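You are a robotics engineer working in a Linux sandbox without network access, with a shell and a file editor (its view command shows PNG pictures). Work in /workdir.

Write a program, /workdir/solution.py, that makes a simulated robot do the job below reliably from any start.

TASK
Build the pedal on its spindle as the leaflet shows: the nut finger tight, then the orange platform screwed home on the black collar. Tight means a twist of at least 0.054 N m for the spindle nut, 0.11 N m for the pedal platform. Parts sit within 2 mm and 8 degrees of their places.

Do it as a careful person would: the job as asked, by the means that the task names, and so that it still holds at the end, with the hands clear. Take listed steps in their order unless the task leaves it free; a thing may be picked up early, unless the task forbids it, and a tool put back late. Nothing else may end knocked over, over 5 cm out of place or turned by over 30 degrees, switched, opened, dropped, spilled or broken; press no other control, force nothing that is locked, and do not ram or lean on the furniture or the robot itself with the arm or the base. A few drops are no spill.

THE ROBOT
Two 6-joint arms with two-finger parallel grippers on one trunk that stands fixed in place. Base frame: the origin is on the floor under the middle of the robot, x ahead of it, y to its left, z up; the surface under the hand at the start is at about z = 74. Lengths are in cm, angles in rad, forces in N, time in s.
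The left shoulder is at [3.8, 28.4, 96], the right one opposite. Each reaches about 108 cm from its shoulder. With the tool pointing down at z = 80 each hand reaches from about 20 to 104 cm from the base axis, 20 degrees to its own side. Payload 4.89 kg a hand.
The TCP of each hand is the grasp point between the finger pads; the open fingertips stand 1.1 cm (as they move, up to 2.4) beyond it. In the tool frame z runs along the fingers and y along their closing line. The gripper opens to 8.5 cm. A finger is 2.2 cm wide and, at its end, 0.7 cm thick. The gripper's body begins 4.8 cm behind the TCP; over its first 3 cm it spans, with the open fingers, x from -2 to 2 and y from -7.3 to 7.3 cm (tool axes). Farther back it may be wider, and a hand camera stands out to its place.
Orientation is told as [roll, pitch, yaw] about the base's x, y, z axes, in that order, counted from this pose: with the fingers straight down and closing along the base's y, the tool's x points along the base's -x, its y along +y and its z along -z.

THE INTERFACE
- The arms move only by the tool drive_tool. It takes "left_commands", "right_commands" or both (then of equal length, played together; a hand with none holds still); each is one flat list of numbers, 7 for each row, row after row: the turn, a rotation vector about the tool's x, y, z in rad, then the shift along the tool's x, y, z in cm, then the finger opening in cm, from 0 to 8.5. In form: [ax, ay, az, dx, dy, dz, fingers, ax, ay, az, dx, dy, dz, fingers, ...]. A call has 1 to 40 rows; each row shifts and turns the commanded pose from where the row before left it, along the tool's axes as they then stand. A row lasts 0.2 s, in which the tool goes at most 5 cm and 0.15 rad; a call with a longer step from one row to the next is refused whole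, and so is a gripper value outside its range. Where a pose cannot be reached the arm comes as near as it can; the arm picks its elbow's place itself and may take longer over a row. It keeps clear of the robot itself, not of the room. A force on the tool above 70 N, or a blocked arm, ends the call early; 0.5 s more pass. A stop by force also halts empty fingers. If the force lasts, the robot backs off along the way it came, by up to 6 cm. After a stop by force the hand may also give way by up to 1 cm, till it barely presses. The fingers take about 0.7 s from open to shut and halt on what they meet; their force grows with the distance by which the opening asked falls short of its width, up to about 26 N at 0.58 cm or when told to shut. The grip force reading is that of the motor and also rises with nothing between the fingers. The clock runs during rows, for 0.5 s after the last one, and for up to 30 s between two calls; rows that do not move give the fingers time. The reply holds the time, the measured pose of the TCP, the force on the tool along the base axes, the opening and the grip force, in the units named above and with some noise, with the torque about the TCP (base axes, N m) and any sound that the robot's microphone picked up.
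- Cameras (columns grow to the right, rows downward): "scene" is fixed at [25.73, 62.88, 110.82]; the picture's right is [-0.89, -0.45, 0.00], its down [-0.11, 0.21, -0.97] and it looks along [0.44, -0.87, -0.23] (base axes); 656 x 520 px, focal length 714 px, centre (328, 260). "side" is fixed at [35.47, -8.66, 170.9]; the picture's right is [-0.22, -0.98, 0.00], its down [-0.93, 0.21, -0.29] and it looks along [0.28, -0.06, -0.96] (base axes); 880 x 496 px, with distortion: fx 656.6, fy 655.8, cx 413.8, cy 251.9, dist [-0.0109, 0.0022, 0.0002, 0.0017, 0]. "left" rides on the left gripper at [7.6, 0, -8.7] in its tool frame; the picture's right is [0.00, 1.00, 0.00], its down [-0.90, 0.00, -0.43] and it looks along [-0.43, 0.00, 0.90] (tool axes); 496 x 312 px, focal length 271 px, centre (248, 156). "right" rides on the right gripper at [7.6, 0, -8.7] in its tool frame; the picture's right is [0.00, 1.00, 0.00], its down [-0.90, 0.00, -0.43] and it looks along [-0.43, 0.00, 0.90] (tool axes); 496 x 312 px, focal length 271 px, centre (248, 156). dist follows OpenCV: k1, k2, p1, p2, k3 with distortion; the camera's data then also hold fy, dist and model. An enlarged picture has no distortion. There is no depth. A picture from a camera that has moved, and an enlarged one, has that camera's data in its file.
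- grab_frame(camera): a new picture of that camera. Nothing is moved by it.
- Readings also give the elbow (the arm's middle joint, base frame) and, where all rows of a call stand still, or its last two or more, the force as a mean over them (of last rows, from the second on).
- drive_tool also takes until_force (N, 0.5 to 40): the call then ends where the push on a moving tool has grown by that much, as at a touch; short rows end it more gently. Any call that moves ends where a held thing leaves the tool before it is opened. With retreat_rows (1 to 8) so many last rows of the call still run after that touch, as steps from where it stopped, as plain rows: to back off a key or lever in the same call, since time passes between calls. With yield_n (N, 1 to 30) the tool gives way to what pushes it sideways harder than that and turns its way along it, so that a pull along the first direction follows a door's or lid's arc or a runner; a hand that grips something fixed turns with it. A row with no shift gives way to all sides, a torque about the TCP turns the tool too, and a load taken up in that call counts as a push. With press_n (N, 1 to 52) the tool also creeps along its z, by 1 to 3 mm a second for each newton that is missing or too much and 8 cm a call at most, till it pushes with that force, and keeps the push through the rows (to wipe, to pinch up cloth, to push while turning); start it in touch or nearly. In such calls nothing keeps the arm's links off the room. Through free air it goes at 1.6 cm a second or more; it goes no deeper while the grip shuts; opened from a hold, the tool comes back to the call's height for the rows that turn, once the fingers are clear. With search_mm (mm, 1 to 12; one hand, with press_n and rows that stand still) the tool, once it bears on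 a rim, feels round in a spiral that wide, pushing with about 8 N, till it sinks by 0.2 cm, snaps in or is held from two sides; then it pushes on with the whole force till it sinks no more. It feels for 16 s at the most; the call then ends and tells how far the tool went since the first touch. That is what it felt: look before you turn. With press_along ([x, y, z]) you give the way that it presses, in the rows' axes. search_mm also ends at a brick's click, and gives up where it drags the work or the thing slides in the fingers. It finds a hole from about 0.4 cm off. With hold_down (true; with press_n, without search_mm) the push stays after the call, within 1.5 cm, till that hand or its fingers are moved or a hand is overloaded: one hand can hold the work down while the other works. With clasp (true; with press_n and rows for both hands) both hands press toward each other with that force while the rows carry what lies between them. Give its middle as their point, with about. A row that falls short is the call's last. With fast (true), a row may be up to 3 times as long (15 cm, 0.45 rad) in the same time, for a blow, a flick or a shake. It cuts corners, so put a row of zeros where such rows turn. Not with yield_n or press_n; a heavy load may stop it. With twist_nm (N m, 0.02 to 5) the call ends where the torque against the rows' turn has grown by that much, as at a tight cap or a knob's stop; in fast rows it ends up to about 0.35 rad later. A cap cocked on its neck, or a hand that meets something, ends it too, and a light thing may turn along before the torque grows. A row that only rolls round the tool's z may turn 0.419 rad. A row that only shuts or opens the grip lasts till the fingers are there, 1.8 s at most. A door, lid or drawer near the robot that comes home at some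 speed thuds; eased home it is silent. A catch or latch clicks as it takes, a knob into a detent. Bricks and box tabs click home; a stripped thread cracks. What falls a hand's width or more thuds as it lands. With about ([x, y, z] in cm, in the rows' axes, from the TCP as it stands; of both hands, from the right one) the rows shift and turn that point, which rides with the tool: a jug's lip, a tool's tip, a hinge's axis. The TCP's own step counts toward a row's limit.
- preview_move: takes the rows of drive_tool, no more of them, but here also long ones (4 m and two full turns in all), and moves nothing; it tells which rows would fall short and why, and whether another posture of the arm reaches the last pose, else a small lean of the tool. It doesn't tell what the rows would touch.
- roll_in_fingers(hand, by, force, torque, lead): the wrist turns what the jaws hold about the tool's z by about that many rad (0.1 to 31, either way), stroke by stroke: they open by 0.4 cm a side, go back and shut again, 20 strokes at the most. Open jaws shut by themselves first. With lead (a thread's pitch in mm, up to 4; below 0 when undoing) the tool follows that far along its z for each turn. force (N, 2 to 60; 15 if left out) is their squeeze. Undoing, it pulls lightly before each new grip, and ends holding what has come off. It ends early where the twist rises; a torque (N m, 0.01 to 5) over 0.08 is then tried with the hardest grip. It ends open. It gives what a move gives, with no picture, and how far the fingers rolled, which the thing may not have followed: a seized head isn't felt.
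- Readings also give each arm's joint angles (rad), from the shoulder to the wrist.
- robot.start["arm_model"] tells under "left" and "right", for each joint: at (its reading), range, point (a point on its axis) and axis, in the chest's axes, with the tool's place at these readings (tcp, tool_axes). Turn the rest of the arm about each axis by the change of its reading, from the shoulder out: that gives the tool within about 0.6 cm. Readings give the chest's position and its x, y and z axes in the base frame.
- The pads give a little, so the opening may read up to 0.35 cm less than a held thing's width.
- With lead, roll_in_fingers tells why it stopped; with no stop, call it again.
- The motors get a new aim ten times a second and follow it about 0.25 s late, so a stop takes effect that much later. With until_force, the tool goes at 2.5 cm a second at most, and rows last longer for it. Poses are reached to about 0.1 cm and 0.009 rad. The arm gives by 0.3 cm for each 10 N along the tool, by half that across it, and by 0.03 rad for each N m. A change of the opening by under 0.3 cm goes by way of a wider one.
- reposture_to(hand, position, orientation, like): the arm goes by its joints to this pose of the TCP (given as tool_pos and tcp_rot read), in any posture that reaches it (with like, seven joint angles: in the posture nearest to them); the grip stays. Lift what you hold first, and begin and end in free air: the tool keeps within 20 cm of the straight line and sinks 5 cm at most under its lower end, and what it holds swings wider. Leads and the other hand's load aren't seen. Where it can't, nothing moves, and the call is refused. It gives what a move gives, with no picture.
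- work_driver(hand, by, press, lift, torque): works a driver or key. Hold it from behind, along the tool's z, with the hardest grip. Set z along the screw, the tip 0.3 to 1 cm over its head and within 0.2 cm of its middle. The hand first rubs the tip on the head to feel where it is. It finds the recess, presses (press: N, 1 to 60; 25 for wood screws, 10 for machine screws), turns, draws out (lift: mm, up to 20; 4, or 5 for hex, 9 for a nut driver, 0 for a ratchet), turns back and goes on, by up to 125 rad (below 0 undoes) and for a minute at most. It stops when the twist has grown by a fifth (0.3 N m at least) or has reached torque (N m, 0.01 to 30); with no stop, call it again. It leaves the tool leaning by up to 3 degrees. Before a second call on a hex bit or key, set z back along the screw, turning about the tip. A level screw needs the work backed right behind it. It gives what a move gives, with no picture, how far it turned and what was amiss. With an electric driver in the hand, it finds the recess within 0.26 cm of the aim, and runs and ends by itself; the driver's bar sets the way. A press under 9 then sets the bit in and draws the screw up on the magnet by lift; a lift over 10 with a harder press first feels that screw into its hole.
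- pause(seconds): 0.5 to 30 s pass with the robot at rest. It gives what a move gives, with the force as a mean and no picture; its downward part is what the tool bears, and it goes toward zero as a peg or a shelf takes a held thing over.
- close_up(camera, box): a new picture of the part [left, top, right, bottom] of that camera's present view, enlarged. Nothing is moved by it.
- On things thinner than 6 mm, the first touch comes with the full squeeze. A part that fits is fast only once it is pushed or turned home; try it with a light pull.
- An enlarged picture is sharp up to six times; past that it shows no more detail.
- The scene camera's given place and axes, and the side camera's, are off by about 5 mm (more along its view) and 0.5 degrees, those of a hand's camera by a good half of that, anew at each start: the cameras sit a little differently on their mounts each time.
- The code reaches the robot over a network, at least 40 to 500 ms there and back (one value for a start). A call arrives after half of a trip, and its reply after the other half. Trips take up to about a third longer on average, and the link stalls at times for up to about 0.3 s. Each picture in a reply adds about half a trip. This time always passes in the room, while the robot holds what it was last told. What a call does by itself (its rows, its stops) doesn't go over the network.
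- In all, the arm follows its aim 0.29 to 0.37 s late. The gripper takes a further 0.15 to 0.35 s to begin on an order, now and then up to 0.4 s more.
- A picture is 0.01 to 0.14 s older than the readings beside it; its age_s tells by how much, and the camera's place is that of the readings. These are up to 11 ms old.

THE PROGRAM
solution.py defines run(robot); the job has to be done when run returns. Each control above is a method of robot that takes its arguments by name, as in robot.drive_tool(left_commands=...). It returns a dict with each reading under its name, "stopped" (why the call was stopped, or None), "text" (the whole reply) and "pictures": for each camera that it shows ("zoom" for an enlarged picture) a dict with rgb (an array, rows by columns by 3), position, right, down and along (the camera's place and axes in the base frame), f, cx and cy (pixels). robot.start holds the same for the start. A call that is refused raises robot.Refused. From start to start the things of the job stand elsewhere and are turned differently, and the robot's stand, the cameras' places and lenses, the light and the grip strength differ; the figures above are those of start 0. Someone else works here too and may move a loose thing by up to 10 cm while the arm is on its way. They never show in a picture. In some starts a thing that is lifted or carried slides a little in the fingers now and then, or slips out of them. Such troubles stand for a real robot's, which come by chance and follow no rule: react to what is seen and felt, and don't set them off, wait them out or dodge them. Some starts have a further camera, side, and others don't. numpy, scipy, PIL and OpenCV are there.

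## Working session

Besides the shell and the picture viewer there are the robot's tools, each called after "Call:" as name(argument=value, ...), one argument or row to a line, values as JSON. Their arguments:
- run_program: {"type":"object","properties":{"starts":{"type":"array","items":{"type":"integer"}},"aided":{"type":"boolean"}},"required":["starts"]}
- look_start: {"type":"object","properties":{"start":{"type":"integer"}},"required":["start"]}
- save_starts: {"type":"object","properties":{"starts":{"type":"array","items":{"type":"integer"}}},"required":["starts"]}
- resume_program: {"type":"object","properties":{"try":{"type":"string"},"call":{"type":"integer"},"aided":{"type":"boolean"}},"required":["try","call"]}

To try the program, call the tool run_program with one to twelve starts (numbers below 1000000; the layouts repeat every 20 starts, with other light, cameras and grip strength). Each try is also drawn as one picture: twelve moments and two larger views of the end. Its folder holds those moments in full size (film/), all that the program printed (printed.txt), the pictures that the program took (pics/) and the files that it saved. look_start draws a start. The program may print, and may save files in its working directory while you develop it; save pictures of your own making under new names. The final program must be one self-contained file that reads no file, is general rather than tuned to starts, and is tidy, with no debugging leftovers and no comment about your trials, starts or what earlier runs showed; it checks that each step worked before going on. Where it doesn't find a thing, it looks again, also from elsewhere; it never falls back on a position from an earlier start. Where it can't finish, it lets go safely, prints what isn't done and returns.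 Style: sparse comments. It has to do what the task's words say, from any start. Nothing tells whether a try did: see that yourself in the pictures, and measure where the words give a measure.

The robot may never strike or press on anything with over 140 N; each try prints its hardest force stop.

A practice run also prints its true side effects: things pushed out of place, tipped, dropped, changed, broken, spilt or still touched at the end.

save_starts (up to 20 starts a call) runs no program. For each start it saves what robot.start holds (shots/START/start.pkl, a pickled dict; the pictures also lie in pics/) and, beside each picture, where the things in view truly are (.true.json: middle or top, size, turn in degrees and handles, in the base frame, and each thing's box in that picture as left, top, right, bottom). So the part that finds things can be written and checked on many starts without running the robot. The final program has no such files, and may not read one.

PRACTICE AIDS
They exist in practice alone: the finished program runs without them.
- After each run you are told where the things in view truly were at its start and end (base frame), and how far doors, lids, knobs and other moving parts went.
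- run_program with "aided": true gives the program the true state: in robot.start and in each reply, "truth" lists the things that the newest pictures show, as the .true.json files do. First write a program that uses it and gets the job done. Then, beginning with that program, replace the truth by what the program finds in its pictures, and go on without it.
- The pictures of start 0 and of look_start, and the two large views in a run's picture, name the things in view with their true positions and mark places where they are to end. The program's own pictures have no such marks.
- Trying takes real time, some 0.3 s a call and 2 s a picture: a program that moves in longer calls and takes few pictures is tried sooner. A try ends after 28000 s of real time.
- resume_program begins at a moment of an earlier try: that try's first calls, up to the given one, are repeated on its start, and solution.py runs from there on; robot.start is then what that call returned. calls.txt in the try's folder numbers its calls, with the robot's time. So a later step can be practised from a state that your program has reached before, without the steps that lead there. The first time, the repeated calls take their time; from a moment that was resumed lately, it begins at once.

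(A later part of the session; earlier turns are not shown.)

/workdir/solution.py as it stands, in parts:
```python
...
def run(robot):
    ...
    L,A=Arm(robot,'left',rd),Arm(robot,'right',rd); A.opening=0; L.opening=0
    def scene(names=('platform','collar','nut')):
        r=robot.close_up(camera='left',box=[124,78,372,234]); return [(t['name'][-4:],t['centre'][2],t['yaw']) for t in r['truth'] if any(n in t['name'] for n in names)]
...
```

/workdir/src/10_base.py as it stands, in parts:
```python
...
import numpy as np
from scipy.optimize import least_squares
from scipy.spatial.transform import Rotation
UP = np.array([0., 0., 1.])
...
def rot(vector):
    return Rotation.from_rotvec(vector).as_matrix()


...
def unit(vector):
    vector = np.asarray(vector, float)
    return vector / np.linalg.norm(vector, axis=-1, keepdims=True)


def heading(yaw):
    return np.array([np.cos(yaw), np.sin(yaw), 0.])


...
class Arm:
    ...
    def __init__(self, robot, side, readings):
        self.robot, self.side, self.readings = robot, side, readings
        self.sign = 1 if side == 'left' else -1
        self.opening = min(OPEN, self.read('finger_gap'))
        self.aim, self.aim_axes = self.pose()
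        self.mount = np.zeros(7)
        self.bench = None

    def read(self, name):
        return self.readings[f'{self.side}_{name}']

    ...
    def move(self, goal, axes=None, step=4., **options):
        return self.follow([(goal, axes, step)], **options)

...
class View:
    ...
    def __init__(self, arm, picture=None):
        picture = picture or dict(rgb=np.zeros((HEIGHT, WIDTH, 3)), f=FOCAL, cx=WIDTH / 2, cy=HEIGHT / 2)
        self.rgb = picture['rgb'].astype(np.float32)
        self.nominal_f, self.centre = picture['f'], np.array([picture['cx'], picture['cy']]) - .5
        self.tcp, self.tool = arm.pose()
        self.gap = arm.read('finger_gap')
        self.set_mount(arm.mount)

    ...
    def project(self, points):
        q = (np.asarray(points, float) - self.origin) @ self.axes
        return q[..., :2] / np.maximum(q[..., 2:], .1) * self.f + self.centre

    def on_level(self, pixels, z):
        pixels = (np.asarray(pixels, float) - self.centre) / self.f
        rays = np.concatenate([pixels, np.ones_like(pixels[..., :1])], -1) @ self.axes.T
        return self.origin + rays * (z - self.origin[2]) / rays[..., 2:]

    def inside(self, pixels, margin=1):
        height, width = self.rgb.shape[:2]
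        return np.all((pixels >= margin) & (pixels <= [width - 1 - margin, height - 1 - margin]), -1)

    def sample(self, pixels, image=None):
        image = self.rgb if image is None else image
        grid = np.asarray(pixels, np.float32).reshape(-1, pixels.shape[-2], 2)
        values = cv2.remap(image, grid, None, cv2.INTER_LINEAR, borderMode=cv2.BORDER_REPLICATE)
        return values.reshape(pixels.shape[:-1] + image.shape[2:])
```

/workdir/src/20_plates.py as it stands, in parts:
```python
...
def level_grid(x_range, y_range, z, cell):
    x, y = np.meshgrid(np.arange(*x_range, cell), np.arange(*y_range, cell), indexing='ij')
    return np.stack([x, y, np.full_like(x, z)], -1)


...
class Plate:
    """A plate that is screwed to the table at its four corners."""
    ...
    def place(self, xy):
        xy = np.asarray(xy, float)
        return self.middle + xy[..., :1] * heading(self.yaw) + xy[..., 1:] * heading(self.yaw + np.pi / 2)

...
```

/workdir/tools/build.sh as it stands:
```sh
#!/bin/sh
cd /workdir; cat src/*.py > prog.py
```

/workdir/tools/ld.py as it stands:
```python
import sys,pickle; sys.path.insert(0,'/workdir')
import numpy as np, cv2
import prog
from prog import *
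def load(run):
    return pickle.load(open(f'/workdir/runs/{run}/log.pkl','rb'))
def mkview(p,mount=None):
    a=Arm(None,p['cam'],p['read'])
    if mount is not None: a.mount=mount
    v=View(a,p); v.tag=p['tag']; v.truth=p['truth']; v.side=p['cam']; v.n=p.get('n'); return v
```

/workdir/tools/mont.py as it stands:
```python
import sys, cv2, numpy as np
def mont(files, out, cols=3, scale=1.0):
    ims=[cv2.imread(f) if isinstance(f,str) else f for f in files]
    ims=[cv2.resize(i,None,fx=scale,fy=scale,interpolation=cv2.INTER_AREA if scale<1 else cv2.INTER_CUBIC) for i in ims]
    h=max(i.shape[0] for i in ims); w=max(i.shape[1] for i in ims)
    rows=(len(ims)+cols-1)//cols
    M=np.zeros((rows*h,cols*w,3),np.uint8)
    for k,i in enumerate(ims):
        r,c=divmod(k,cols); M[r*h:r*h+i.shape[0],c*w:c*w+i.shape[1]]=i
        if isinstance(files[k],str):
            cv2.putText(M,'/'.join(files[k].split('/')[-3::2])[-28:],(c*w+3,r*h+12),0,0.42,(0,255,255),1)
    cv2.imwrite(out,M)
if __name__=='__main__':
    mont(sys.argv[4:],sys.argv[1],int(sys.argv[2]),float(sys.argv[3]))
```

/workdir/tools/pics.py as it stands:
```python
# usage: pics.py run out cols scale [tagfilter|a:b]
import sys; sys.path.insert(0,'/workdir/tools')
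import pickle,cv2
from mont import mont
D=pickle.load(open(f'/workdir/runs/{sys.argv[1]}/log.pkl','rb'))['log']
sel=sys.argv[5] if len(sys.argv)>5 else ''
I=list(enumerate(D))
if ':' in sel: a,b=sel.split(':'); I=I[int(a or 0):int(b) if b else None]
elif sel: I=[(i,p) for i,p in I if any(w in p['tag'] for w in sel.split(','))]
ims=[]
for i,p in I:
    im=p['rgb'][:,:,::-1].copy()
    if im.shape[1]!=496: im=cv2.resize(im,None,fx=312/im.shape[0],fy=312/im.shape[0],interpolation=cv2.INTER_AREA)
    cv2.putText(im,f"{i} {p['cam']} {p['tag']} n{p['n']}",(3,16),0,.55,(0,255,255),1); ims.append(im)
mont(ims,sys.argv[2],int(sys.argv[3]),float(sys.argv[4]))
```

View /workdir/view/a.png

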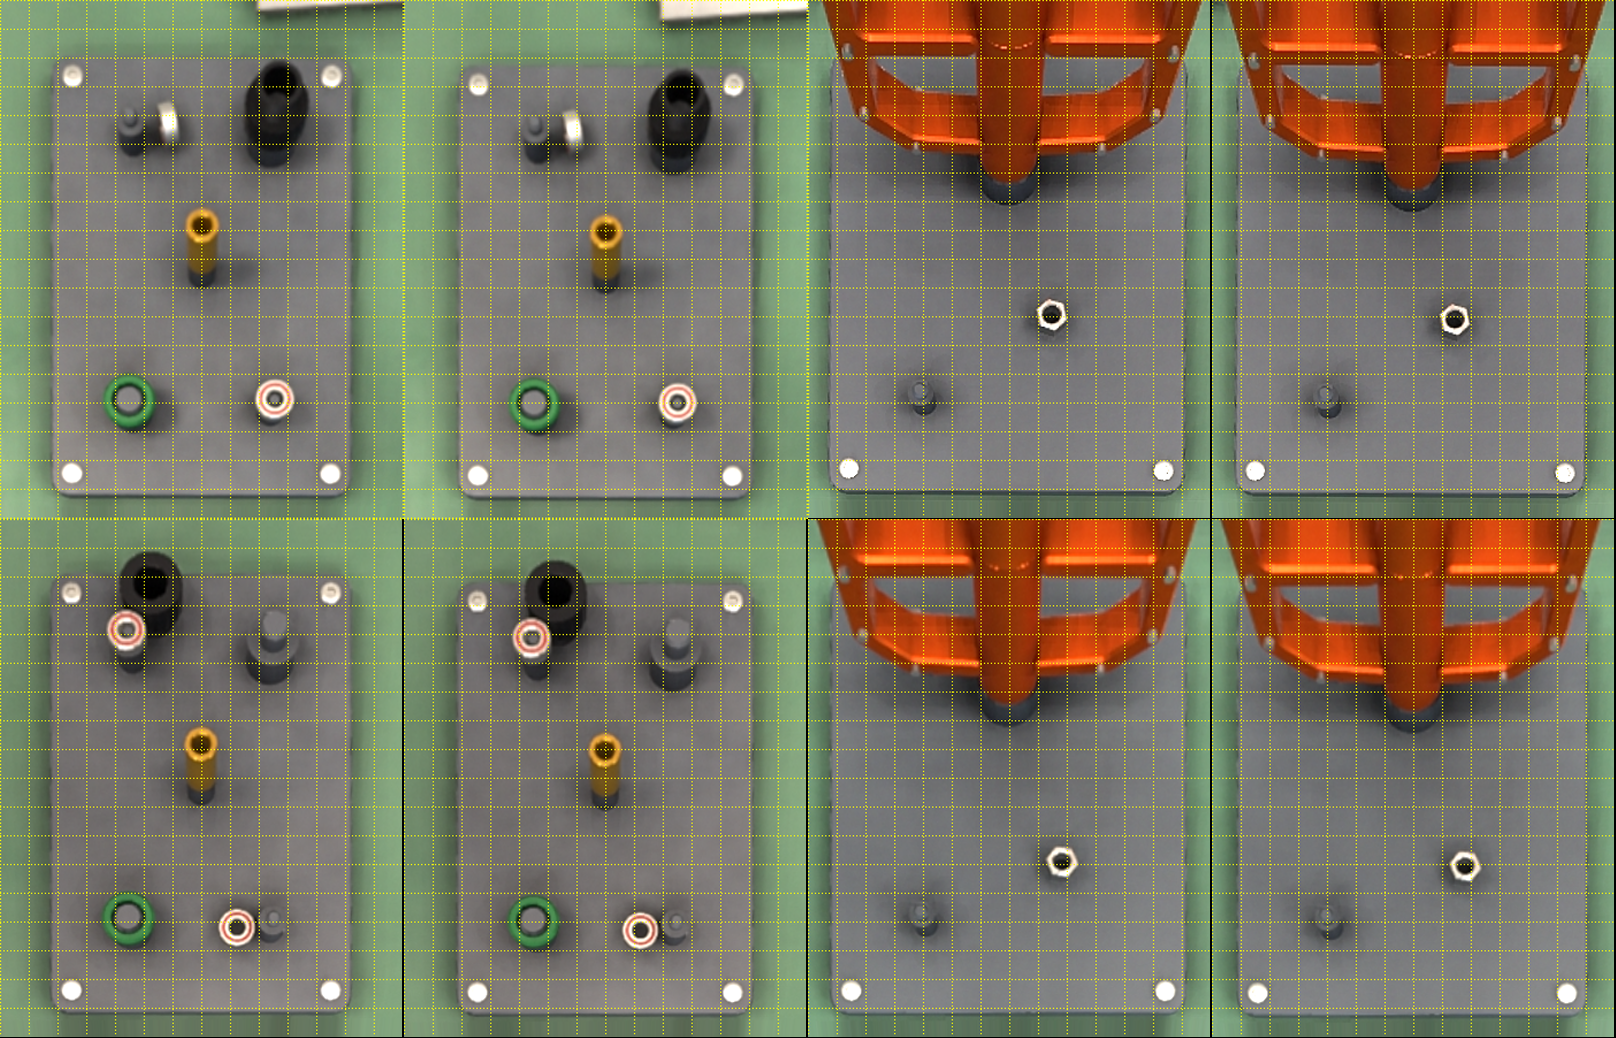

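```bash
cd /workdir; cat > src/40_parts.py <<'E'
def ramp(value, start, full):
    return np.clip((value - start) / (full - start), 0, 1)


def circle(radius, height):
    angles = np.linspace(0, 2 * np.pi, int(radius * 40) + 6, endpoint=False)
    spokes = np.stack([np.cos(angles), np.sin(angles), 0 * angles], -1)
    return radius * spokes + height * UP, np.cross(UP, spokes) * radius * angles[1]


def line(start, end):
    start, end = np.asarray(start, float), np.asarray(end, float)
    n = max(2, int(np.linalg.norm(end - start) / .13))
    return start + (np.arange(n)[:, None] + .5) / n * (end - start), np.tile((end - start) / n, (n, 1))


def join(curves):
    return tuple(np.concatenate(column) for column in zip(*curves))


class Kind:
    """A sort of part: cylinders (radius, from, to) along its axis and the circles on its two end faces."""

    def __init__(self, name, cylinders, circles, colour, hexagon=False):
        self.name, self.cylinders, self.colour, self.hexagon = name, cylinders, colour, hexagon
        self.radius, self.half = cylinders[0][0], cylinders[-1][2]
        self.reversible = len(cylinders) == 1
        curves = [circle(r, end * self.half) for r in circles for end in (-1, 1)]
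        if hexagon:
            self.corners = [heading((k + .5) * np.pi / 3) * self.radius / np.cos(np.pi / 6) for k in range(6)]
            curves += [line(self.corners[k] + h * UP, self.corners[k - 1] + h * UP)
                       for k in range(6) for h in (-self.half, self.half)]
        else:
            curves += [circle(r, h) for r, *ends in cylinders for h in ends]
        self.rims = join(curves)

    def stances(self):
        """The ways in which such a part may rest."""
        whole = np.linspace(0, 2 * np.pi, 24, endpoint=False)
        found = [rot(UP * yaw) for yaw in (whole[:12] / 3 if self.hexagon else [0])]
        found += [rot(UP * yaw) @ rot([0, np.pi / 2, 0]) for yaw in whole[:12 if self.reversible else 24]]
        for tilt in (.5, 1.) if self.reversible else (.5, 1., 2.1, 2.6):
            found += [rot(UP * yaw) @ rot([0, tilt, 0]) for yaw in whole[::2]]
        return found + ([] if self.reversible else [rot([0, np.pi, 0])])

    def outline(self, eye):
        """The edges seen from this point in the part's axes, as points and short tangents."""
        across = unit(np.cross(UP, eye) + 1e-9)
        sides = [(r * across, low, high) for r, low, high in self.cylinders]
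        if self.hexagon:
            sides = [(max(self.corners, key=lambda c: c @ across), -self.half, self.half)]
        points, tangents = join([self.rims] + [line(s * out + low * UP, s * out + high * UP)
                                               for out, low, high in sides for s in (-1, 1)])
        way = points + unit(eye - points) * np.array([.06, .12, .2, .35, .55, .8, 1.1, 1.5])[:, None, None]
        out, along = np.hypot(way[..., 0], way[..., 1]), way[..., 2]
        hidden = [(out < r - .01) & (along > low + .005) & (along < high - .005) for r, low, high in self.cylinders]
        seen = ~np.any(hidden, (0, 1))
        return points[seen], tangents[seen]


def green(light, red, blue):
    return ramp(red, -.4, -.55) * ramp(blue, -.3, -.42)


def black(light, red, blue):
    return ramp(light, -.65, -1.) * ramp(np.hypot(red, blue), .4, .25)


def brass(light, red, blue):
    return ramp(blue, -.45, -.65) * ramp(abs(red - .33), .32, .2)


def steel(light, red, blue):
    return ramp(light, .22, .45) * ramp(red, -.15, -.08) * ramp(blue, -.35, -.25)


def steel_and_red(light, red, blue):
    return np.maximum(steel(light, red, blue), ramp(red, .2, .35) * ramp(blue, -.4, -.28))


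def orange(light, red, blue):
    return ramp(red, .55, .7) * ramp(blue, -.2, -.35)


SEAL = Kind('seal', [(.9, -.2, .2)], [.56], green)
COLLAR = Kind('collar', [(1.09, -.9, .1), (.72, .1, .9)], [.56], black)
BEARING = Kind('bearing', [(.65, -.25, .25)], [.31, .42, .55], steel_and_red)
SLEEVE = Kind('sleeve', [(.5, -1.1, 1.1)], [.32], brass)
NUT = Kind('nut', [(.5, -.35, .35)], [.32], steel, hexagon=True)
SMALL_KINDS = (SEAL, COLLAR, BEARING, SLEEVE, NUT)


class Part:
    """A part in a pose; the last column of axes is the axis of its bore."""

    def __init__(self, kind, middle, axes):
        self.kind, self.middle, self.axes = kind, np.asarray(middle, float), axes
        if kind.reversible and axes[2, 2] < 0:
            self.axes = axes @ rot([np.pi, 0, 0])
        self.evidence = self.match = 0.

    @property
    def tilt(self):
        return np.arccos(np.clip(self.axes[2, 2], -1, 1))

    def points(self):
        return self.middle + self.kind.rims[0] @ self.axes.T

    def moved(self, shift, turn=(0, 0, 0)):
        return Part(self.kind, self.middle + shift, rot(turn) @ self.axes)


class Edges:
    """The strength and direction of a view's edges, blurred by so many cm at this point."""

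    def __init__(self, view, point, blur):
        self.view = view
        self.scale = view.f / np.linalg.norm(point - view.origin)
        sigma = max(.6, blur * self.scale)
        level = np.log(cv2.GaussianBlur(view.rgb, (0, 0), sigma) + 10)
        gy, gx = np.gradient(level, axis=(0, 1))
        xx, yy, xy = (gx * gx).mean(2), (gy * gy).mean(2), (gx * gy).mean(2)
        size = np.sqrt(xx + yy) + 1e-6
        self.field = np.dstack([yy - xx, -2 * xy]) / (size * (size + .08 / np.hypot(sigma, 1)))[..., None]
        self.field = self.field.astype(np.float32)

    def expect(self, part):
        """The part's visible edge points in its own axes, their doubled directions, and their whole length."""
        points, tangents = part.kind.outline((self.view.origin - part.middle) @ part.axes)
        start = self.view.project(part.middle + points @ part.axes.T)
        step = (self.view.project(part.middle + (points + tangents) @ part.axes.T) - start) @ [1, 1j] / self.scale
        step *= self.view.inside(start)
        doubled = step ** 2 / (abs(step) + 1e-9)
        return points, np.stack([doubled.real, doubled.imag], -1), abs(step).sum()

    def support(self, points, doubled):
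        return np.einsum('...nk,nk->...', self.view.sample(self.view.project(points), self.field), doubled)


def best_shift(part, edges, shifts):
    """The part moved by whichever of these shifts fits best."""
    total = length = 0
    for edge in edges:
        points, doubled, size = edge.expect(part)
        total += edge.support(part.middle + points @ part.axes.T + shifts[:, None], doubled)
        length += size
    best = part.moved(shifts[np.argmax(total)])
    best.evidence, best.match = (total.max() - .2 * length) / len(edges), total.max() / max(length, 1e-6)
    return best


def refine(part, edges, freedoms, step=.06):
    """Fits the part to the edges; freedoms are rows of shift and turn along which it may move."""
    freedoms = np.array(freedoms, float)
    for size in (step, step / 2):
        expected = [edge.expect(part) for edge in edges]

        def cost(x):
            change = x @ freedoms
            axes = rot(change[3:]) @ part.axes
            return -sum(edge.support(part.middle + change[:3] + points @ axes.T, doubled)
                        for edge, (points, doubled, _) in zip(edges, expected))
        simplex = np.vstack([np.zeros(len(freedoms)), size * np.eye(len(freedoms))])
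        fit = minimize(cost, simplex[0], method='Nelder-Mead',
                       options=dict(initial_simplex=simplex, xatol=.004, fatol=.01, maxfev=250))
        part = part.moved(*np.split(fit.x @ freedoms, 2))
    return best_shift(part, edges, np.zeros((1, 3)))


def all_freedoms(part, tilting=True):
    turns = list(part.axes.T[:2] * 2 if tilting else []) + ([part.axes[:, 2] * 2] if part.kind.hexagon else [])
    return [[*shift, 0, 0, 0] for shift in np.eye(3)] + [[0, 0, 0, *turn] for turn in turns]


def fit_part(kind, spot, views, bench):
    """The pose of a part of this kind that best explains the views, near the first view's ray to this spot."""
    edges = [Edges(view, spot, .05) for view in views]
    reach = .4 + .35 * max(kind.radius, kind.half)
    shifts = level_grid((-reach, reach), (-reach, reach), 0, .09).reshape(-1, 3)
    pixel, guesses = views[0].project(spot), []
    for axes in kind.stances():
        rise = -(kind.rims[0] @ axes[2]).min()
        for floor in bench.floors_near(spot, abs(axes[2, 2]) > .99):
            guesses.append(best_shift(Part(kind, views[0].on_level(pixel, floor + rise), axes), edges, shifts))
    guesses.sort(key=lambda part: -part.evidence)
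    edges = [Edges(view, spot, .025) for view in views]
    part = max((refine(guess, edges, all_freedoms(guess)) for guess in guesses[:3]), key=lambda p: p.evidence)
    if part.tilt < .14:
        level = rot(UP * np.arctan2(part.axes[1, 0], part.axes[0, 0]))
        part = refine(Part(kind, part.middle, level), edges, all_freedoms(part, tilting=False), .03)
    return part


def colour_share(part, views):
    """How much of the part's outline is filled with its colour, in the middling view."""
    shares = []
    for view in views:
        mask = np.zeros(view.rgb.shape[:2], np.uint8)
        cv2.fillConvexPoly(mask, cv2.convexHull(view.project(part.points()).round().astype(np.int32)), 1)
        if mask.any():
            shares.append(part.kind.colour(*view.tones()[mask > 0].T).mean())
    return np.median(shares) if shares else 0.


E
python3 - <<'E'
import re
p='/workdir/src/10_base.py'; s=open(p).read()
s=s.replace("from scipy.optimize import least_squares","from scipy.optimize import least_squares, minimize")
s=s.replace("        self.mount = np.zeros(7)\n","        self.mount, self.grey = np.zeros(7), np.zeros(3)\n")
s=s.replace("        self.gap = arm.read('finger_gap')\n","        self.gap, self.grey = arm.read('finger_gap'), arm.grey\n")
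s=s.rstrip('\n')+'''

    def tones(self):
        """Per pixel: log lightness, and red and blue against green, all counted from the trays' grey."""
        level = np.log(cv2.GaussianBlur(self.rgb, (0, 0), .7) + 4) - self.grey
        light, red, blue = level.mean(2), level[..., 0] - level[..., 1], level[..., 2] - level[..., 1]
        table = np.hypot(red + .25, blue + .25) < .1
        ground = (table | (np.hypot(red, blue) < .1)) & (abs(light) < .5)
        if ground.mean() > .2:
            light -= np.median((light - .17 * table)[ground])
        return np.dstack([light, red, blue]).astype(np.float32)


'''
open(p,'w').write(s)
E
tools/build.sh
cat > /tmp/t.py <<'E'
sys_=__import__('sys'); sys_.path.insert(0,'/workdir/tools')
from ld import *
from mont import mont
import time
np.set_printoptions(suppress=True,precision=2,linewidth=200)
K={'spindle seal':SEAL,'lock collar':COLLAR,'pedal bearing':BEARING,'bearing sleeve':SLEEVE,'spindle nut':NUT}
class B:
    def floors_near(s,spot,up): return [74.8,76.0] if up else [74.8]
def draw(v,part,half=110):
    im=np.clip(v.rgb[:,:,::-1]*100/np.exp(v.grey).mean(),0,255).astype(np.uint8).copy()
    pts,_=part.kind.outline((v.origin-part.middle)@part.axes)
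    for q in v.project(part.middle+pts@part.axes.T): cv2.circle(im,tuple((q*8).round().astype(int)),6,(255,255,0),-1,cv2.LINE_AA,3)
    return im[46:266,138:358].copy()
ims=[]; rng=np.random.default_rng(0)
for s in(11,14,15,18):
    D=load(f'012_start{s}')
    for h in('left','right'):
        m,pl=D['cal'][h]; T=Plate(*pl[1]); V=[mkview(p,m) for p in D['log'] if p['cam']==h]
        v=[v for v in V if v.tag=='tray'][0]
        g=np.median(np.log(v.sample(v.project(T.place(np.c_[np.linspace(-6,2,30),np.full(30,-4.2)])))+4),0)
        for w in V: w.grey=g
        W=[w for w in V if w.tag in K]
        for i in range(0,len(W),3):
            vs=[W[i+1],W[i],W[i+2]]; k=K[vs[0].tag]
            t=min([t for t in vs[0].truth if t['name']==vs[0].tag],key=lambda t:np.linalg.norm(vs[0].project(t['centre'])-[248,156]))
            t0=time.time(); p=fit_part(k,np.array(t['centre'])+rng.normal(0,.15,3),vs,B())
            print(s,k.name,t['centre'],t['yaw'],t['tilt'],'->',p.middle,'tilt %.0f yaw %.0f'%(np.degrees(p.tilt),np.degrees(np.arctan2(*(p.axes[1::-1,2] if p.tilt>.1 else p.axes[1::-1,0])))),'ev %.2f m %.2f col %.2f'%(p.evidence,p.match,colour_share(p,vs)),'%.1fs'%(time.time()-t0))
            ims+=[draw(w,p) for w in vs[:2]]
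mont(ims,'view/a.png',8,.95)
E
python3 /tmp/t.py
```

```text
11 seal [63.2, 11.5, 76.2] -90.0 0 -> [63.18 11.52 76.13] tilt 0 yaw -149 ev 4.75 m 0.60 col 0.61 0.3s
11 collar [71.6, 12.7, 75.9] -175.0 90 -> [71.55 12.69 75.9 ] tilt 89 yaw -85 ev 4.61 m 0.53 col 0.70 0.6s
11 bearing [63.1, 8.0, 75.0] -90.0 0 -> [63.06  8.04 75.06] tilt 0 yaw 0 ev 7.38 m 0.72 col 0.58 0.3s
11 bearing [68.4, 6.1, 75.0] -99.0 0 -> [68.34  6.09 75.04] tilt 0 yaw 0 ev 7.15 m 0.70 col 0.58 0.3s
11 sleeve [68.2, 9.0, 77.1] -90.0 0 -> [68.2   9.05 77.04] tilt 0 yaw -0 ev 3.73 m 0.63 col 0.94 0.3s
11 nut [67.7, -26.7, 75.1] -97.0 0 -> [ 67.66 -26.71  75.23] tilt 0 yaw 53 ev 3.39 m 0.63 col 0.37 0.3s
14 seal [58.2, 16.5, 76.2] -90.0 0 -> [58.21 16.5  76.09] tilt 9 yaw -3 ev 4.60 m 0.60 col 0.63 0.3s
14 collar [68.0, 11.5, 76.9] -90.0 0 -> [67.98 11.5  76.87] tilt 0 yaw -0 ev 5.81 m 0.47 col 0.74 0.6s
14 bearing [58.2, 11.5, 76.2] -90.0 0 -> [58.21 11.52 76.2 ] tilt 0 yaw 179 ev 7.80 m 0.75 col 0.58 0.3s
14 bearing [68.2, 15.2, 75.4] -166.0 90 -> [68.24 15.21 75.35] tilt 89 yaw 104 ev 3.78 m 0.55 col 0.46 0.3s
14 sleeve [63.2, 14.0, 77.1] -90.0 0 -> [63.19 14.   76.99] tilt 0 yaw 0 ev 4.17 m 0.69 col 0.93 0.3s
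14 nut [62.4, -20.6, 75.1] -108.0 0 -> [ 62.4  -20.56  75.11] tilt 0 yaw 40 ev 3.57 m 0.66 col 0.34 0.2s
15 seal [58.2, 16.5, 76.2] -90.0 0 -> [58.21 16.49 76.2 ] tilt 0 yaw 0 ev 4.51 m 0.58 col 0.60 0.2s
15 collar [69.5, 15.7, 75.7] 60.0 180 -> [69.49 15.73 75.71] tilt 177 yaw 168 ev 4.05 m 0.46 col 0.40 0.6s
15 bearing [58.2, 12.7, 75.0] -84.0 0 -> [58.15 12.73 75.08] tilt 0 yaw -0 ev 7.42 m 0.72 col 0.56 0.3s
15 bearing [68.0, 16.6, 76.2] -92.0 0 -> [67.98 16.56 76.36] tilt 0 yaw -0 ev 8.09 m 0.77 col 0.59 0.3s
15 sleeve [63.2, 14.0, 77.1] -90.0 0 -> [63.19 14.   77.18] tilt 0 yaw -0 ev 4.02 m 0.67 col 0.92 0.3s
15 nut [61.5, -20.9, 75.1] -98.0 0 -> [ 61.46 -20.92  75.12] tilt 0 yaw 51 ev 3.36 m 0.63 col 0.37 0.2s
18 seal [58.2, 16.5, 76.2] -90.0 0 -> [58.19 16.5  76.25] tilt 0 yaw 0 ev 4.85 m 0.61 col 0.61 0.3s
18 collar [68.0, 11.5, 76.9] -90.0 0 -> [68.   11.52 76.97] tilt 0 yaw -0 ev 5.23 m 0.44 col 0.80 0.6s
18 bearing [58.4, 12.9, 75.0] -87.0 0 -> [58.44 12.9  75.14] tilt 0 yaw 150 ev 7.13 m 0.71 col 0.56 0.3s
18 bearing [67.1, 16.0, 75.5] -65.0 58 -> [67.07 16.06 75.58] tilt 59 yaw -150 ev 6.42 m 0.69 col 0.44 0.3s
18 sleeve [63.2, 14.0, 77.1] -90.0 0 -> [63.21 14.   77.12] tilt 0 yaw -0 ev 3.77 m 0.64 col 0.94 0.3s
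18 nut [64.1, -14.9, 75.1] -86.0 0 -> [ 64.12 -14.94  75.05] tilt 0 yaw 4 ev 3.25 m 0.62 col 0.39 0.3s
```

View /workdir/view/a.png

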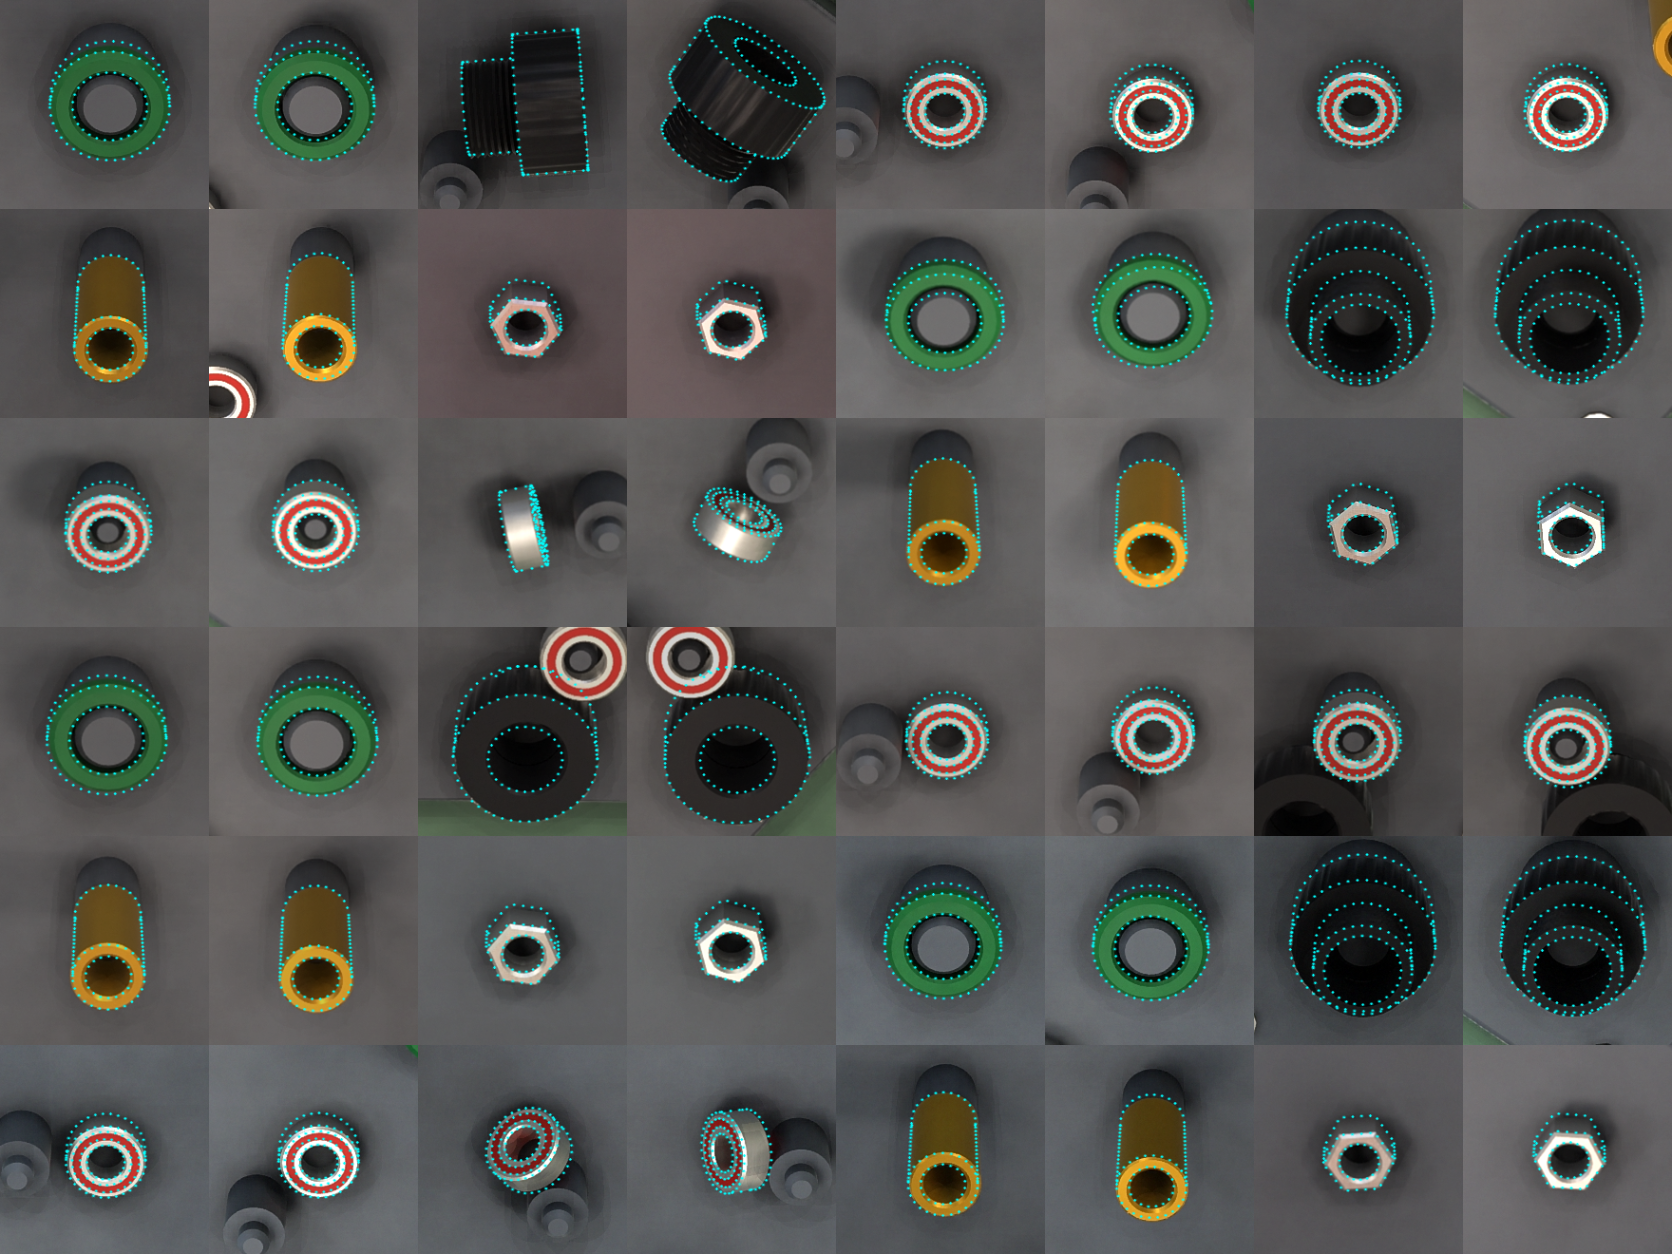

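```bash
cd /workdir; cat > /tmp/t.py <<'E'
sys_=__import__('sys'); sys_.path.insert(0,'/workdir/tools')
from ld import *
from mont import mont
def plane(v,O,U,V,ur,vr,ppc,gain=1):
    us=np.arange(ur[0],ur[1],1/ppc); vs=np.arange(vr[1],vr[0],-1/ppc)
    X=np.array(O)+us[None,:,None]*np.array(U)+vs[:,None,None]*np.array(V)
    im=np.clip(v.sample(v.project(X))[:,:,::-1]*gain,0,255).astype(np.uint8).copy()
    for t in np.arange(np.ceil(vr[0]),vr[1]):
        y=int((vr[1]-t)*ppc); im[y:y+1,::4]=(0,255,255); cv2.putText(im,f'{t:.0f}',(0,y),0,.45,(255,255,0))
    for t in np.arange(np.ceil(ur[0]),ur[1]):
        x=int((t-ur[0])*ppc); im[::4,x:x+1]=(0,255,255); cv2.putText(im,f'{t:.0f}',(x,12),0,.45,(255,255,0))
    return im
D=load('012_start18'); m,pl=D['cal']['right']; V=[mkview(p,m) for p in D['log'] if p['cam']=='right']
c=np.array([67.66,-18.99,0]); ims=[]
v=[v for v in V if 'platform' in v.tag][1]
ims.append(plane(v,c+[-.8,0,81.05],[0,-1,0],[0,0,1],(-5.5,5.5),(-5.8,5.8),70,1.3))
ims.append(plane(v,c+[0,0,86.05],[0,-1,0],[1,0,0],(-5.5,5.5),(-5.8,5.8),70,1.3))
mont(ims,'view/a.png',2,1)
E
python3 /tmp/t.py
```

```text
(no output)
```

View /workdir/view/a.png

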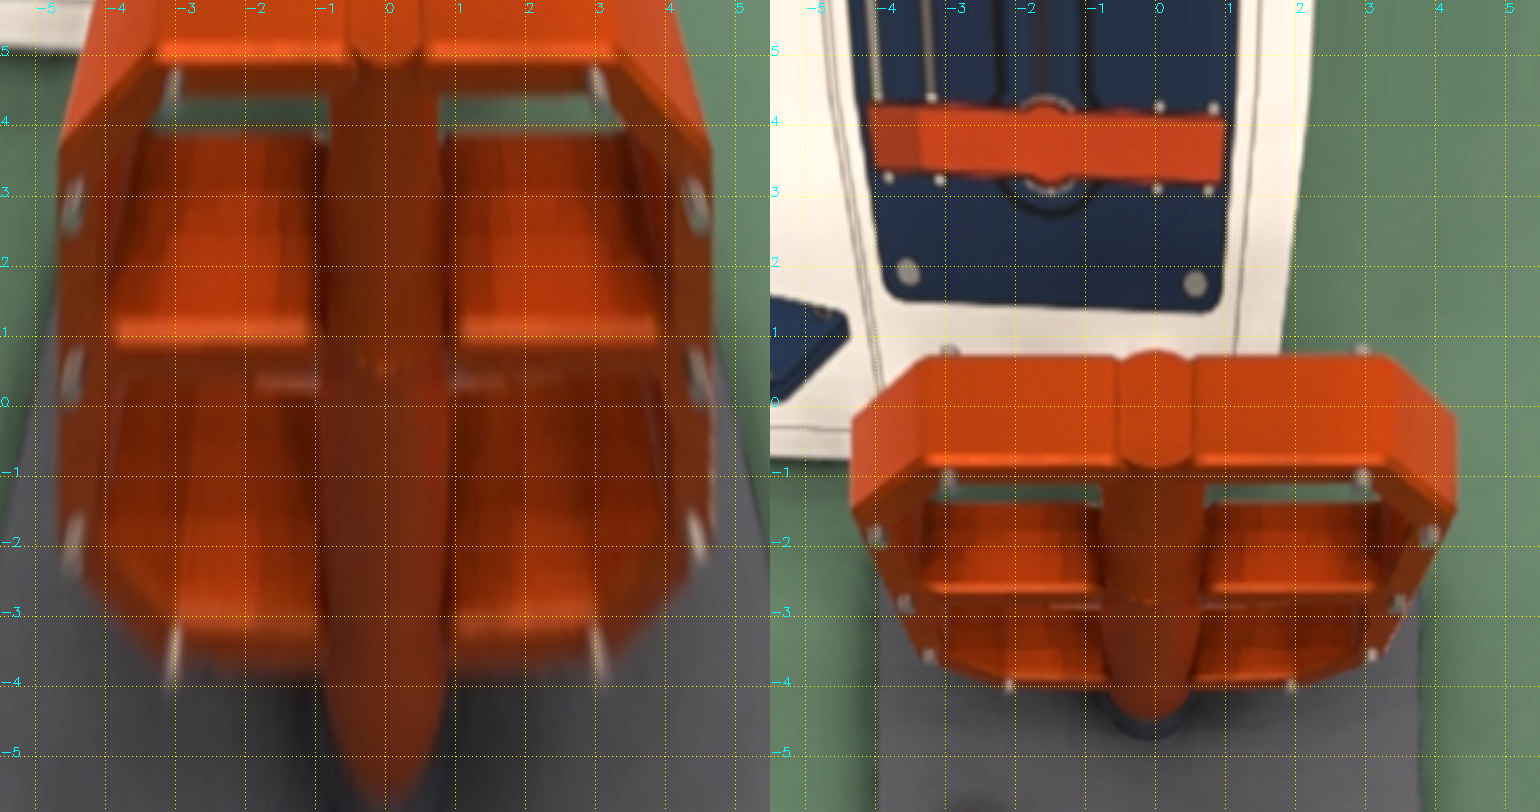

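```bash
cd /workdir; python3 - <<'E'
p='/workdir/src/40_parts.py'; s=open(p).read()
a=s.index('class Kind:'); b=s.index('def green(')
s=s[:a]+'''class Kind:
    """A sort of turned part: cylinders (radius, from, to) along its axis, and circles on its two end faces."""
    grain, flats, reversible = 1., 0, True
    sight = np.array([.06, .12, .2, .35, .55, .8, 1.1, 1.5])

    def __init__(self, name, half, cylinders, circles, colour):
        self.name, self.half, self.cylinders, self.colour = name, half, cylinders, colour
        self.radius, self.reversible = cylinders[0][0], len(cylinders) == 1
        self.rims = join([circle(r, end * half) for r in circles for end in (-1, 1)] + self.curves())

    def curves(self):
        return [circle(r, h) for r, *ends in self.cylinders for h in ends]

    def flanks(self, across):
        return [(r * across, low, high) for r, low, high in self.cylinders]

    def solid(self, points):
        out, along = np.hypot(points[..., 0], points[..., 1]), points[..., 2]
        return np.any([(out < r - .01) & (along > max(low - .1, .005 - self.half))
                       & (along < high + (self.half - high) * self.reversible - .005)
                       for r, low, high in self.cylinders], 0)

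    def stances(self):
        """The ways in which such a part may rest."""
        whole = np.linspace(0, 2 * np.pi, 24, endpoint=False)
        found = [rot(UP * yaw) for yaw in (whole[:12] / 3 if self.flats else [0])]
        found += [rot(UP * yaw) @ rot([0, np.pi / 2, 0]) for yaw in whole[:12 if self.reversible else 24]]
        for tilt in (.5, 1.) if self.reversible else (.5, 1., 2.1, 2.6):
            found += [rot(UP * yaw) @ rot([0, tilt, 0]) for yaw in whole[::2]]
        return found + ([] if self.reversible else [rot([0, np.pi, 0])])

    def outline(self, eye):
        """The edges seen from this point in the part's axes, as points and short tangents."""
        flanks = self.flanks(unit(np.cross(UP, eye) + 1e-9))
        points, tangents = join([self.rims] + [line(s * out + low * UP, s * out + high * UP, .13 * self.grain)
                                               for out, low, high in flanks for s in (-1, 1)])
        seen = ~self.solid(points + unit(eye - points) * self.sight[:, None, None]).any(0)
        return points[seen], tangents[seen]


class Hexagon(Kind):
    """A nut; its x axis is square to a pair of flats."""
    flats = 6

    def corners(self):
        return [heading((k + .5) * np.pi / 3) * self.radius / np.cos(np.pi / 6) for k in range(6)]

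    def curves(self):
        corners = self.corners()
        return [line(corners[k] + h * UP, corners[k - 1] + h * UP) for k in range(6) for h in self.cylinders[0][1:]]

    def flanks(self, across):
        return [(max(self.corners(), key=lambda corner: corner @ across), *self.cylinders[0][1:])]


class Frame(Kind):
    """The platform: an eight-sided frame with a cross bar round a hub; its x axis is square to the frame."""
    grain, flats = 2.5, 2
    sight = np.r_[.08, np.arange(.2, 3, .25), np.arange(3, 9, .4)]
    thickness, outer = .8, [(.9, 5.05), (3.3, 5.05), (4.72, 3.63), (4.72, -2.33), (3.3, -3.75), (.9, -3.75)]
    windows = ([(.9, 4.5), (3.07, 4.5), (4.17, 3.4), (4.17, .95), (.9, .95)],
               [(.9, .35), (4.17, .35), (4.17, -2.1), (3.07, -3.2), (.9, -3.2)])

    def curves(self):
        curves = [circle(self.radius, -self.half)]
        for side, face in itertools.product((-1, 1), (-self.thickness, self.thickness)):
            for chain in (self.outer, *self.windows):
                corners = [(face, side * y, z) for y, z in chain]
                curves += [line(a, b, .3) for a, b in zip(corners, corners[1:])]
            curves += [line((face, side * y, z), (0, side * y, z), .3) for y, z in self.outer[1:-1]]
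        return curves

    def solid(self, points):
        y, z = abs(points[..., 1]), abs(points[..., 2] - .65)
        depth = np.minimum(np.minimum(4.72 - y, 4.4 - z), (7.7 - y - z) / np.sqrt(2))
        bars = (depth > .01) & ((depth < .54) | (z < .29))
        return super().solid(points) | bars & (abs(points[..., 0]) < self.thickness - .01)

    def stances(self):
        whole = np.linspace(0, 2 * np.pi, 60, endpoint=False)
        return [rot(UP * yaw) for yaw in whole[:30]] + [rot(UP * yaw) @ rot([0, np.pi / 2, 0]) for yaw in whole]


'''+s[b:]
s=s.replace('''def line(start, end):
    start, end = np.asarray(start, float), np.asarray(end, float)
    n = max(2, int(np.linalg.norm(end - start) / .13))''','''def line(start, end, spacing=.13):
    start, end = np.asarray(start, float), np.asarray(end, float)
    n = max(2, int(np.linalg.norm(end - start) / spacing))''')
a=s.index("SEAL = Kind"); b=s.index("class Part:")
s=s[:a]+'''SEAL = Kind('seal', .2, [(.9, -.11, .11)], [.56, .78], green)
COLLAR = Kind('collar', .9, [(1.09, -.9, .1), (.72, .1, .9)], [.56], black)
BEARING = Kind('bearing', .25, [(.65, -.22, .22)], [.31, .42, .55], steel_and_red)
SLEEVE = Kind('sleeve', 1.1, [(.5, -1.07, 1.07)], [.32], brass)
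NUT = Hexagon('nut', .35, [(.5, -.32, .32)], [.32], steel)
PLATFORM = Frame('platform', 5.05, [(.9, -5.05, .5), (.82, .5, 5.05)], [], orange)
KINDS = (SEAL, COLLAR, BEARING, SLEEVE, NUT, PLATFORM)


'''+s[b:]
s=s.replace('''        return np.any([(out < r - .01) & (along > max(low - .1, .005 - self.half))
                       & (along < high + (self.half - high) * self.reversible - .005)
                       for r, low, high in self.cylinders], 0)''','''        within = [(out < r - .01) & (along > low + .005) & (along < high - .005) for r, low, high in self.cylinders]
        return np.any(within, 0)''')
s=s.replace("    grain, flats, reversible = 1., 0, True","    grain, flats = 1., 0")
s=s.replace('''    turns = list(part.axes.T[:2] * 2 if tilting else []) + ([part.axes[:, 2] * 2] if part.kind.hexagon else [])
    return [[*shift, 0, 0, 0] for shift in np.eye(3)] + [[0, 0, 0, *turn] for turn in turns]''','''    turns = list(part.axes.T[:2] if tilting else []) + ([part.axes[:, 2]] if part.kind.flats else [])
    lever = max(part.kind.radius, part.kind.half)
    return [[*shift, 0, 0, 0] for shift in np.eye(3)] + [[0, 0, 0, *turn / lever] for turn in turns]''')
s=s.replace('''    edges = [Edges(view, spot, .05) for view in views]
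    reach = .4 + .35 * max(kind.radius, kind.half)
    shifts = level_grid((-reach, reach), (-reach, reach), 0, .09).reshape(-1, 3)''','''    edges = [Edges(view, spot, .05 * kind.grain) for view in views]
    reach = .4 + .35 * max(kind.radius, kind.half)
    shifts = level_grid((-reach, reach), (-reach, reach), 0, .09 * kind.grain).reshape(-1, 3)''')
s=s.replace('''    edges = [Edges(view, spot, .025) for view in views]
    part = max((refine(guess, edges, all_freedoms(guess)) for guess in guesses[:3]), key=lambda p: p.evidence)
    if part.tilt < .14:''','''    edges = [Edges(view, spot, .025 * kind.grain) for view in views]
    part = max((refine(guess, edges, all_freedoms(guess), .06 * kind.grain) for guess in guesses[:3]),
               key=lambda p: p.evidence)
    if part.tilt < .14 / kind.grain:''')
open(p,'w').write(s)
E
tools/build.sh
cat > tools/tune.py <<'E'
import sys; sys.path.insert(0,'/workdir/tools')
from ld import *
np.set_printoptions(suppress=True,precision=3,linewidth=200)
K={'spindle seal':SEAL,'lock collar':COLLAR,'pedal bearing':BEARING,'bearing sleeve':SLEEVE,'spindle nut':NUT,'pedal platform':PLATFORM}
class B:
    def floors_near(s,spot,up): return [74.8,76.0] if up else [74.8]
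cases={k:[] for k in KINDS}
for s in(11,14,15,18):
    D=load(f'012_start{s}')
    for h in('left','right'):
        m,pl=D['cal'][h]; W=[mkview(p,m) for p in D['log'] if p['cam']==h and p['tag'] in K]
        for i in range(0,len(W),3):
            vs=[W[i+1],W[i],W[i+2]]; k=K[vs[0].tag]
            t=min([t for t in vs[0].truth if t['name']==vs[0].tag],key=lambda t:np.linalg.norm(vs[0].project(t['centre'])-[248,156]))
            import time; t0=time.time(); p=fit_part(k,np.array(t['centre'])+[.2,-.1,0],vs,B())
            if k in(PLATFORM,SEAL): print(k.name,t['centre'],p.middle,p.tilt,np.arctan2(*p.axes[1::-1,0]),p.evidence,p.match,time.time()-t0)
            cases[k].append((p,[Edges(v,p.middle,.012) for v in vs]))
for k in KINDS[:5]:
    circ={SEAL:[.56,.78],COLLAR:[.56],BEARING:[.31,.42,.55],SLEEVE:[.32],NUT:[.32]}[k]
    x=np.r_[circ,k.cylinders[0][0],k.cylinders[0][2]] if k is not COLLAR else np.r_[circ,1.09,-.9,.1,.72,.9]
    def mk(x):
        n=len(circ)
        cyl=[(x[n],-x[n+1],x[n+1])] if k is not COLLAR else [(x[1],x[2],x[3]),(x[4],x[3],x[5])]
        return type(k)(k.name,k.half,cyl,list(x[:n]),k.colour)
    for it in range(2):
        for j in range(len(x)):
            sc=[]
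            ds=np.arange(-.06,.061,.01)
            for d in ds:
                y=x.copy(); y[j]+=d; kk=mk(y)
                sc.append(np.mean([best_shift(Part(kk,p.middle,p.axes),e,np.zeros((1,3))).match for p,e in cases[k]]))
            x[j]+=ds[np.argmax(sc)]
        kk=mk(x); cases[k]=[(refine(Part(kk,p.middle,p.axes),e,all_freedoms(p,p.tilt>.1),.02),e) for p,e in cases[k]]
        print(k.name,x,max(sc))
E
python3 tools/tune.py
```

```text
seal [63.2, 11.5, 76.2] [63.178 11.524 76.211] 0.0 1.3765859044042499e-05 6.112764165398858 0.5681538042986549 0.3440372943878174
platform [72.7, -24.0, 81.0] [ 72.692 -24.022  81.015] 1.7441362009524762e-07 0.007799823251429267 26.494284497069998 0.5359911401916515 2.4480507373809814
seal [58.2, 16.5, 76.2] [58.201 16.503 76.106] 0.0 -0.00020240165894565567 6.228616860064489 0.5779785024681936 0.33161473274230957
platform [67.7, -19.0, 81.0] [ 67.704 -18.998  80.994] 4.144746668888159e-06 3.1365090837185736 27.555950744955823 0.5467008239118498 2.617361307144165
seal [58.2, 16.5, 76.2] [58.211 16.494 76.27 ] 0.0 -0.00011030259823161804 5.974835022323428 0.5589174069341561 0.37537431716918945
platform [67.7, -19.0, 81.0] [ 67.7   -18.997  80.977] 4.987038205577488e-06 3.139538673490085 26.54454911098293 0.534495634090457 3.0077176094055176
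seal [58.2, 16.5, 76.2] [58.184 16.5   76.331] 1.4901161193847656e-08 1.1800277399017846e-05 6.688951045618453 0.6022420356118688 0.3360452651977539
platform [67.7, -19.0, 81.0] [ 67.675 -19.01   80.913] 3.6907989467565476e-05 2.414028202029189e-05 25.151448620829143 0.520171677644248 2.632551908493042
seal [0.54 0.81 0.89 0.1 ] 0.5845134052342948
seal [0.54 0.81 0.89 0.1 ] 0.587696509010088
collar [ 0.58  1.07 -0.9   0.1   0.75  0.89] 0.4417769705627288
collar [ 0.58  1.07 -0.9   0.1   0.75  0.89] 0.4617168623010871
bearing [0.31 0.43 0.54 0.64 0.22] 0.6762263303295686
bearing [0.31 0.42 0.54 0.64 0.22] 0.6832572046833193
sleeve [0.32 0.51 1.09] 0.5962108966502486
sleeve [0.32 0.51 1.09] 0.5980617264758712
nut [0.31 0.49 0.32] 0.5879929973539888
nut [0.31 0.49 0.3 ] 0.6039767353683108
```

```bash
cd /workdir; python3 - <<'E'
p='/workdir/src/40_parts.py'; s=open(p).read()
a=s.index("SEAL = Kind"); b=s.index("KINDS = (")
s=s[:a]+'''SEAL = Kind('seal', .2, [(.89, -.1, .1)], [.54, .81], green)
COLLAR = Kind('collar', .9, [(1.08, -.9, .1), (.75, .1, .9)], [.58], black)
BEARING = Kind('bearing', .25, [(.645, -.22, .22)], [.31, .42, .54], steel_and_red)
SLEEVE = Kind('sleeve', 1.1, [(.505, -1.09, 1.09)], [.32], brass)
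NUT = Hexagon('nut', .35, [(.495, -.31, .31)], [.31], steel)
PLATFORM = Frame('platform', 5.05, [(.9, -5.05, .5), (.82, .5, 5.05)], [], orange)
'''+s[b:]
open(p,'w').write(s)
E
grep -rh -A3 "in reach\|fall short\|falls short" runs/*/printed.txt | head -12 | cut -c1-400; python3 - <<'E'
import pickle
D=pickle.load(open('/workdir/runs/013_start0/log.pkl','rb'))
print(D['log'][0]['read'])
E
python3 tools/pics.py 012_start14 view/a.png 4 .85 cal
```

```text
every row is in reach ['stopped', 'text', 'every row is in reach', 'truth', 'pictures']
{'stopped': None, 'clock': 334.3, 'left_tool_pos': [55.03, 20.1, 104.94], 'left_tcp_rot': [0.002, 0.0, -0.004], 'left_contact_force': [0.0, 0.4, 0.0], 'left_wrist_torque': [-0.02, 0.0, 0.01], 'left_finger_gap': 2.07, 'left_grip_force': 0.1, 'left_joint angles': [0.169, 0.093, 0.0, 1.716, 1.806, 1.573, 0.166], 'left_elbow': [9.48, 40.73, 138.58], 'right_tool_pos': [72.63, -28.89, 86.39], 'right_tcp_rot': [0.002, 0.0, 1.573], 'right_contact_force': [-0.3, 0.4, 0.1], 'right_wrist_torque': [0.01, 0.02, 0.01], 'right_finger_gap': 1.83, 'right_grip_force': 25.1, 'right_joint angles': [-0.003, 0.585, 0.0, 1.548, 2.131, 1.571, -1.578], 'right_elbow': [29.2, -41.57, 131.68], 'chest position': [0.02, -0.01, 96.01], 'chest axes': [[1.0, 0.0, 0.0], [0.0, 1.0, 0.0], [0.0, 0.0, 1.0]], '6.50 times; it has an f, cx and cy of its own': '', 'left_mean force': [0.14, -0.1, -0.11], 'right_mean force': [-0.02, 0.05, 0.11], "right joints allow a turn about the tool's z of": [4.538, -1.396], '4.09 times; it has an f, cx and cy of its own': ''}
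```

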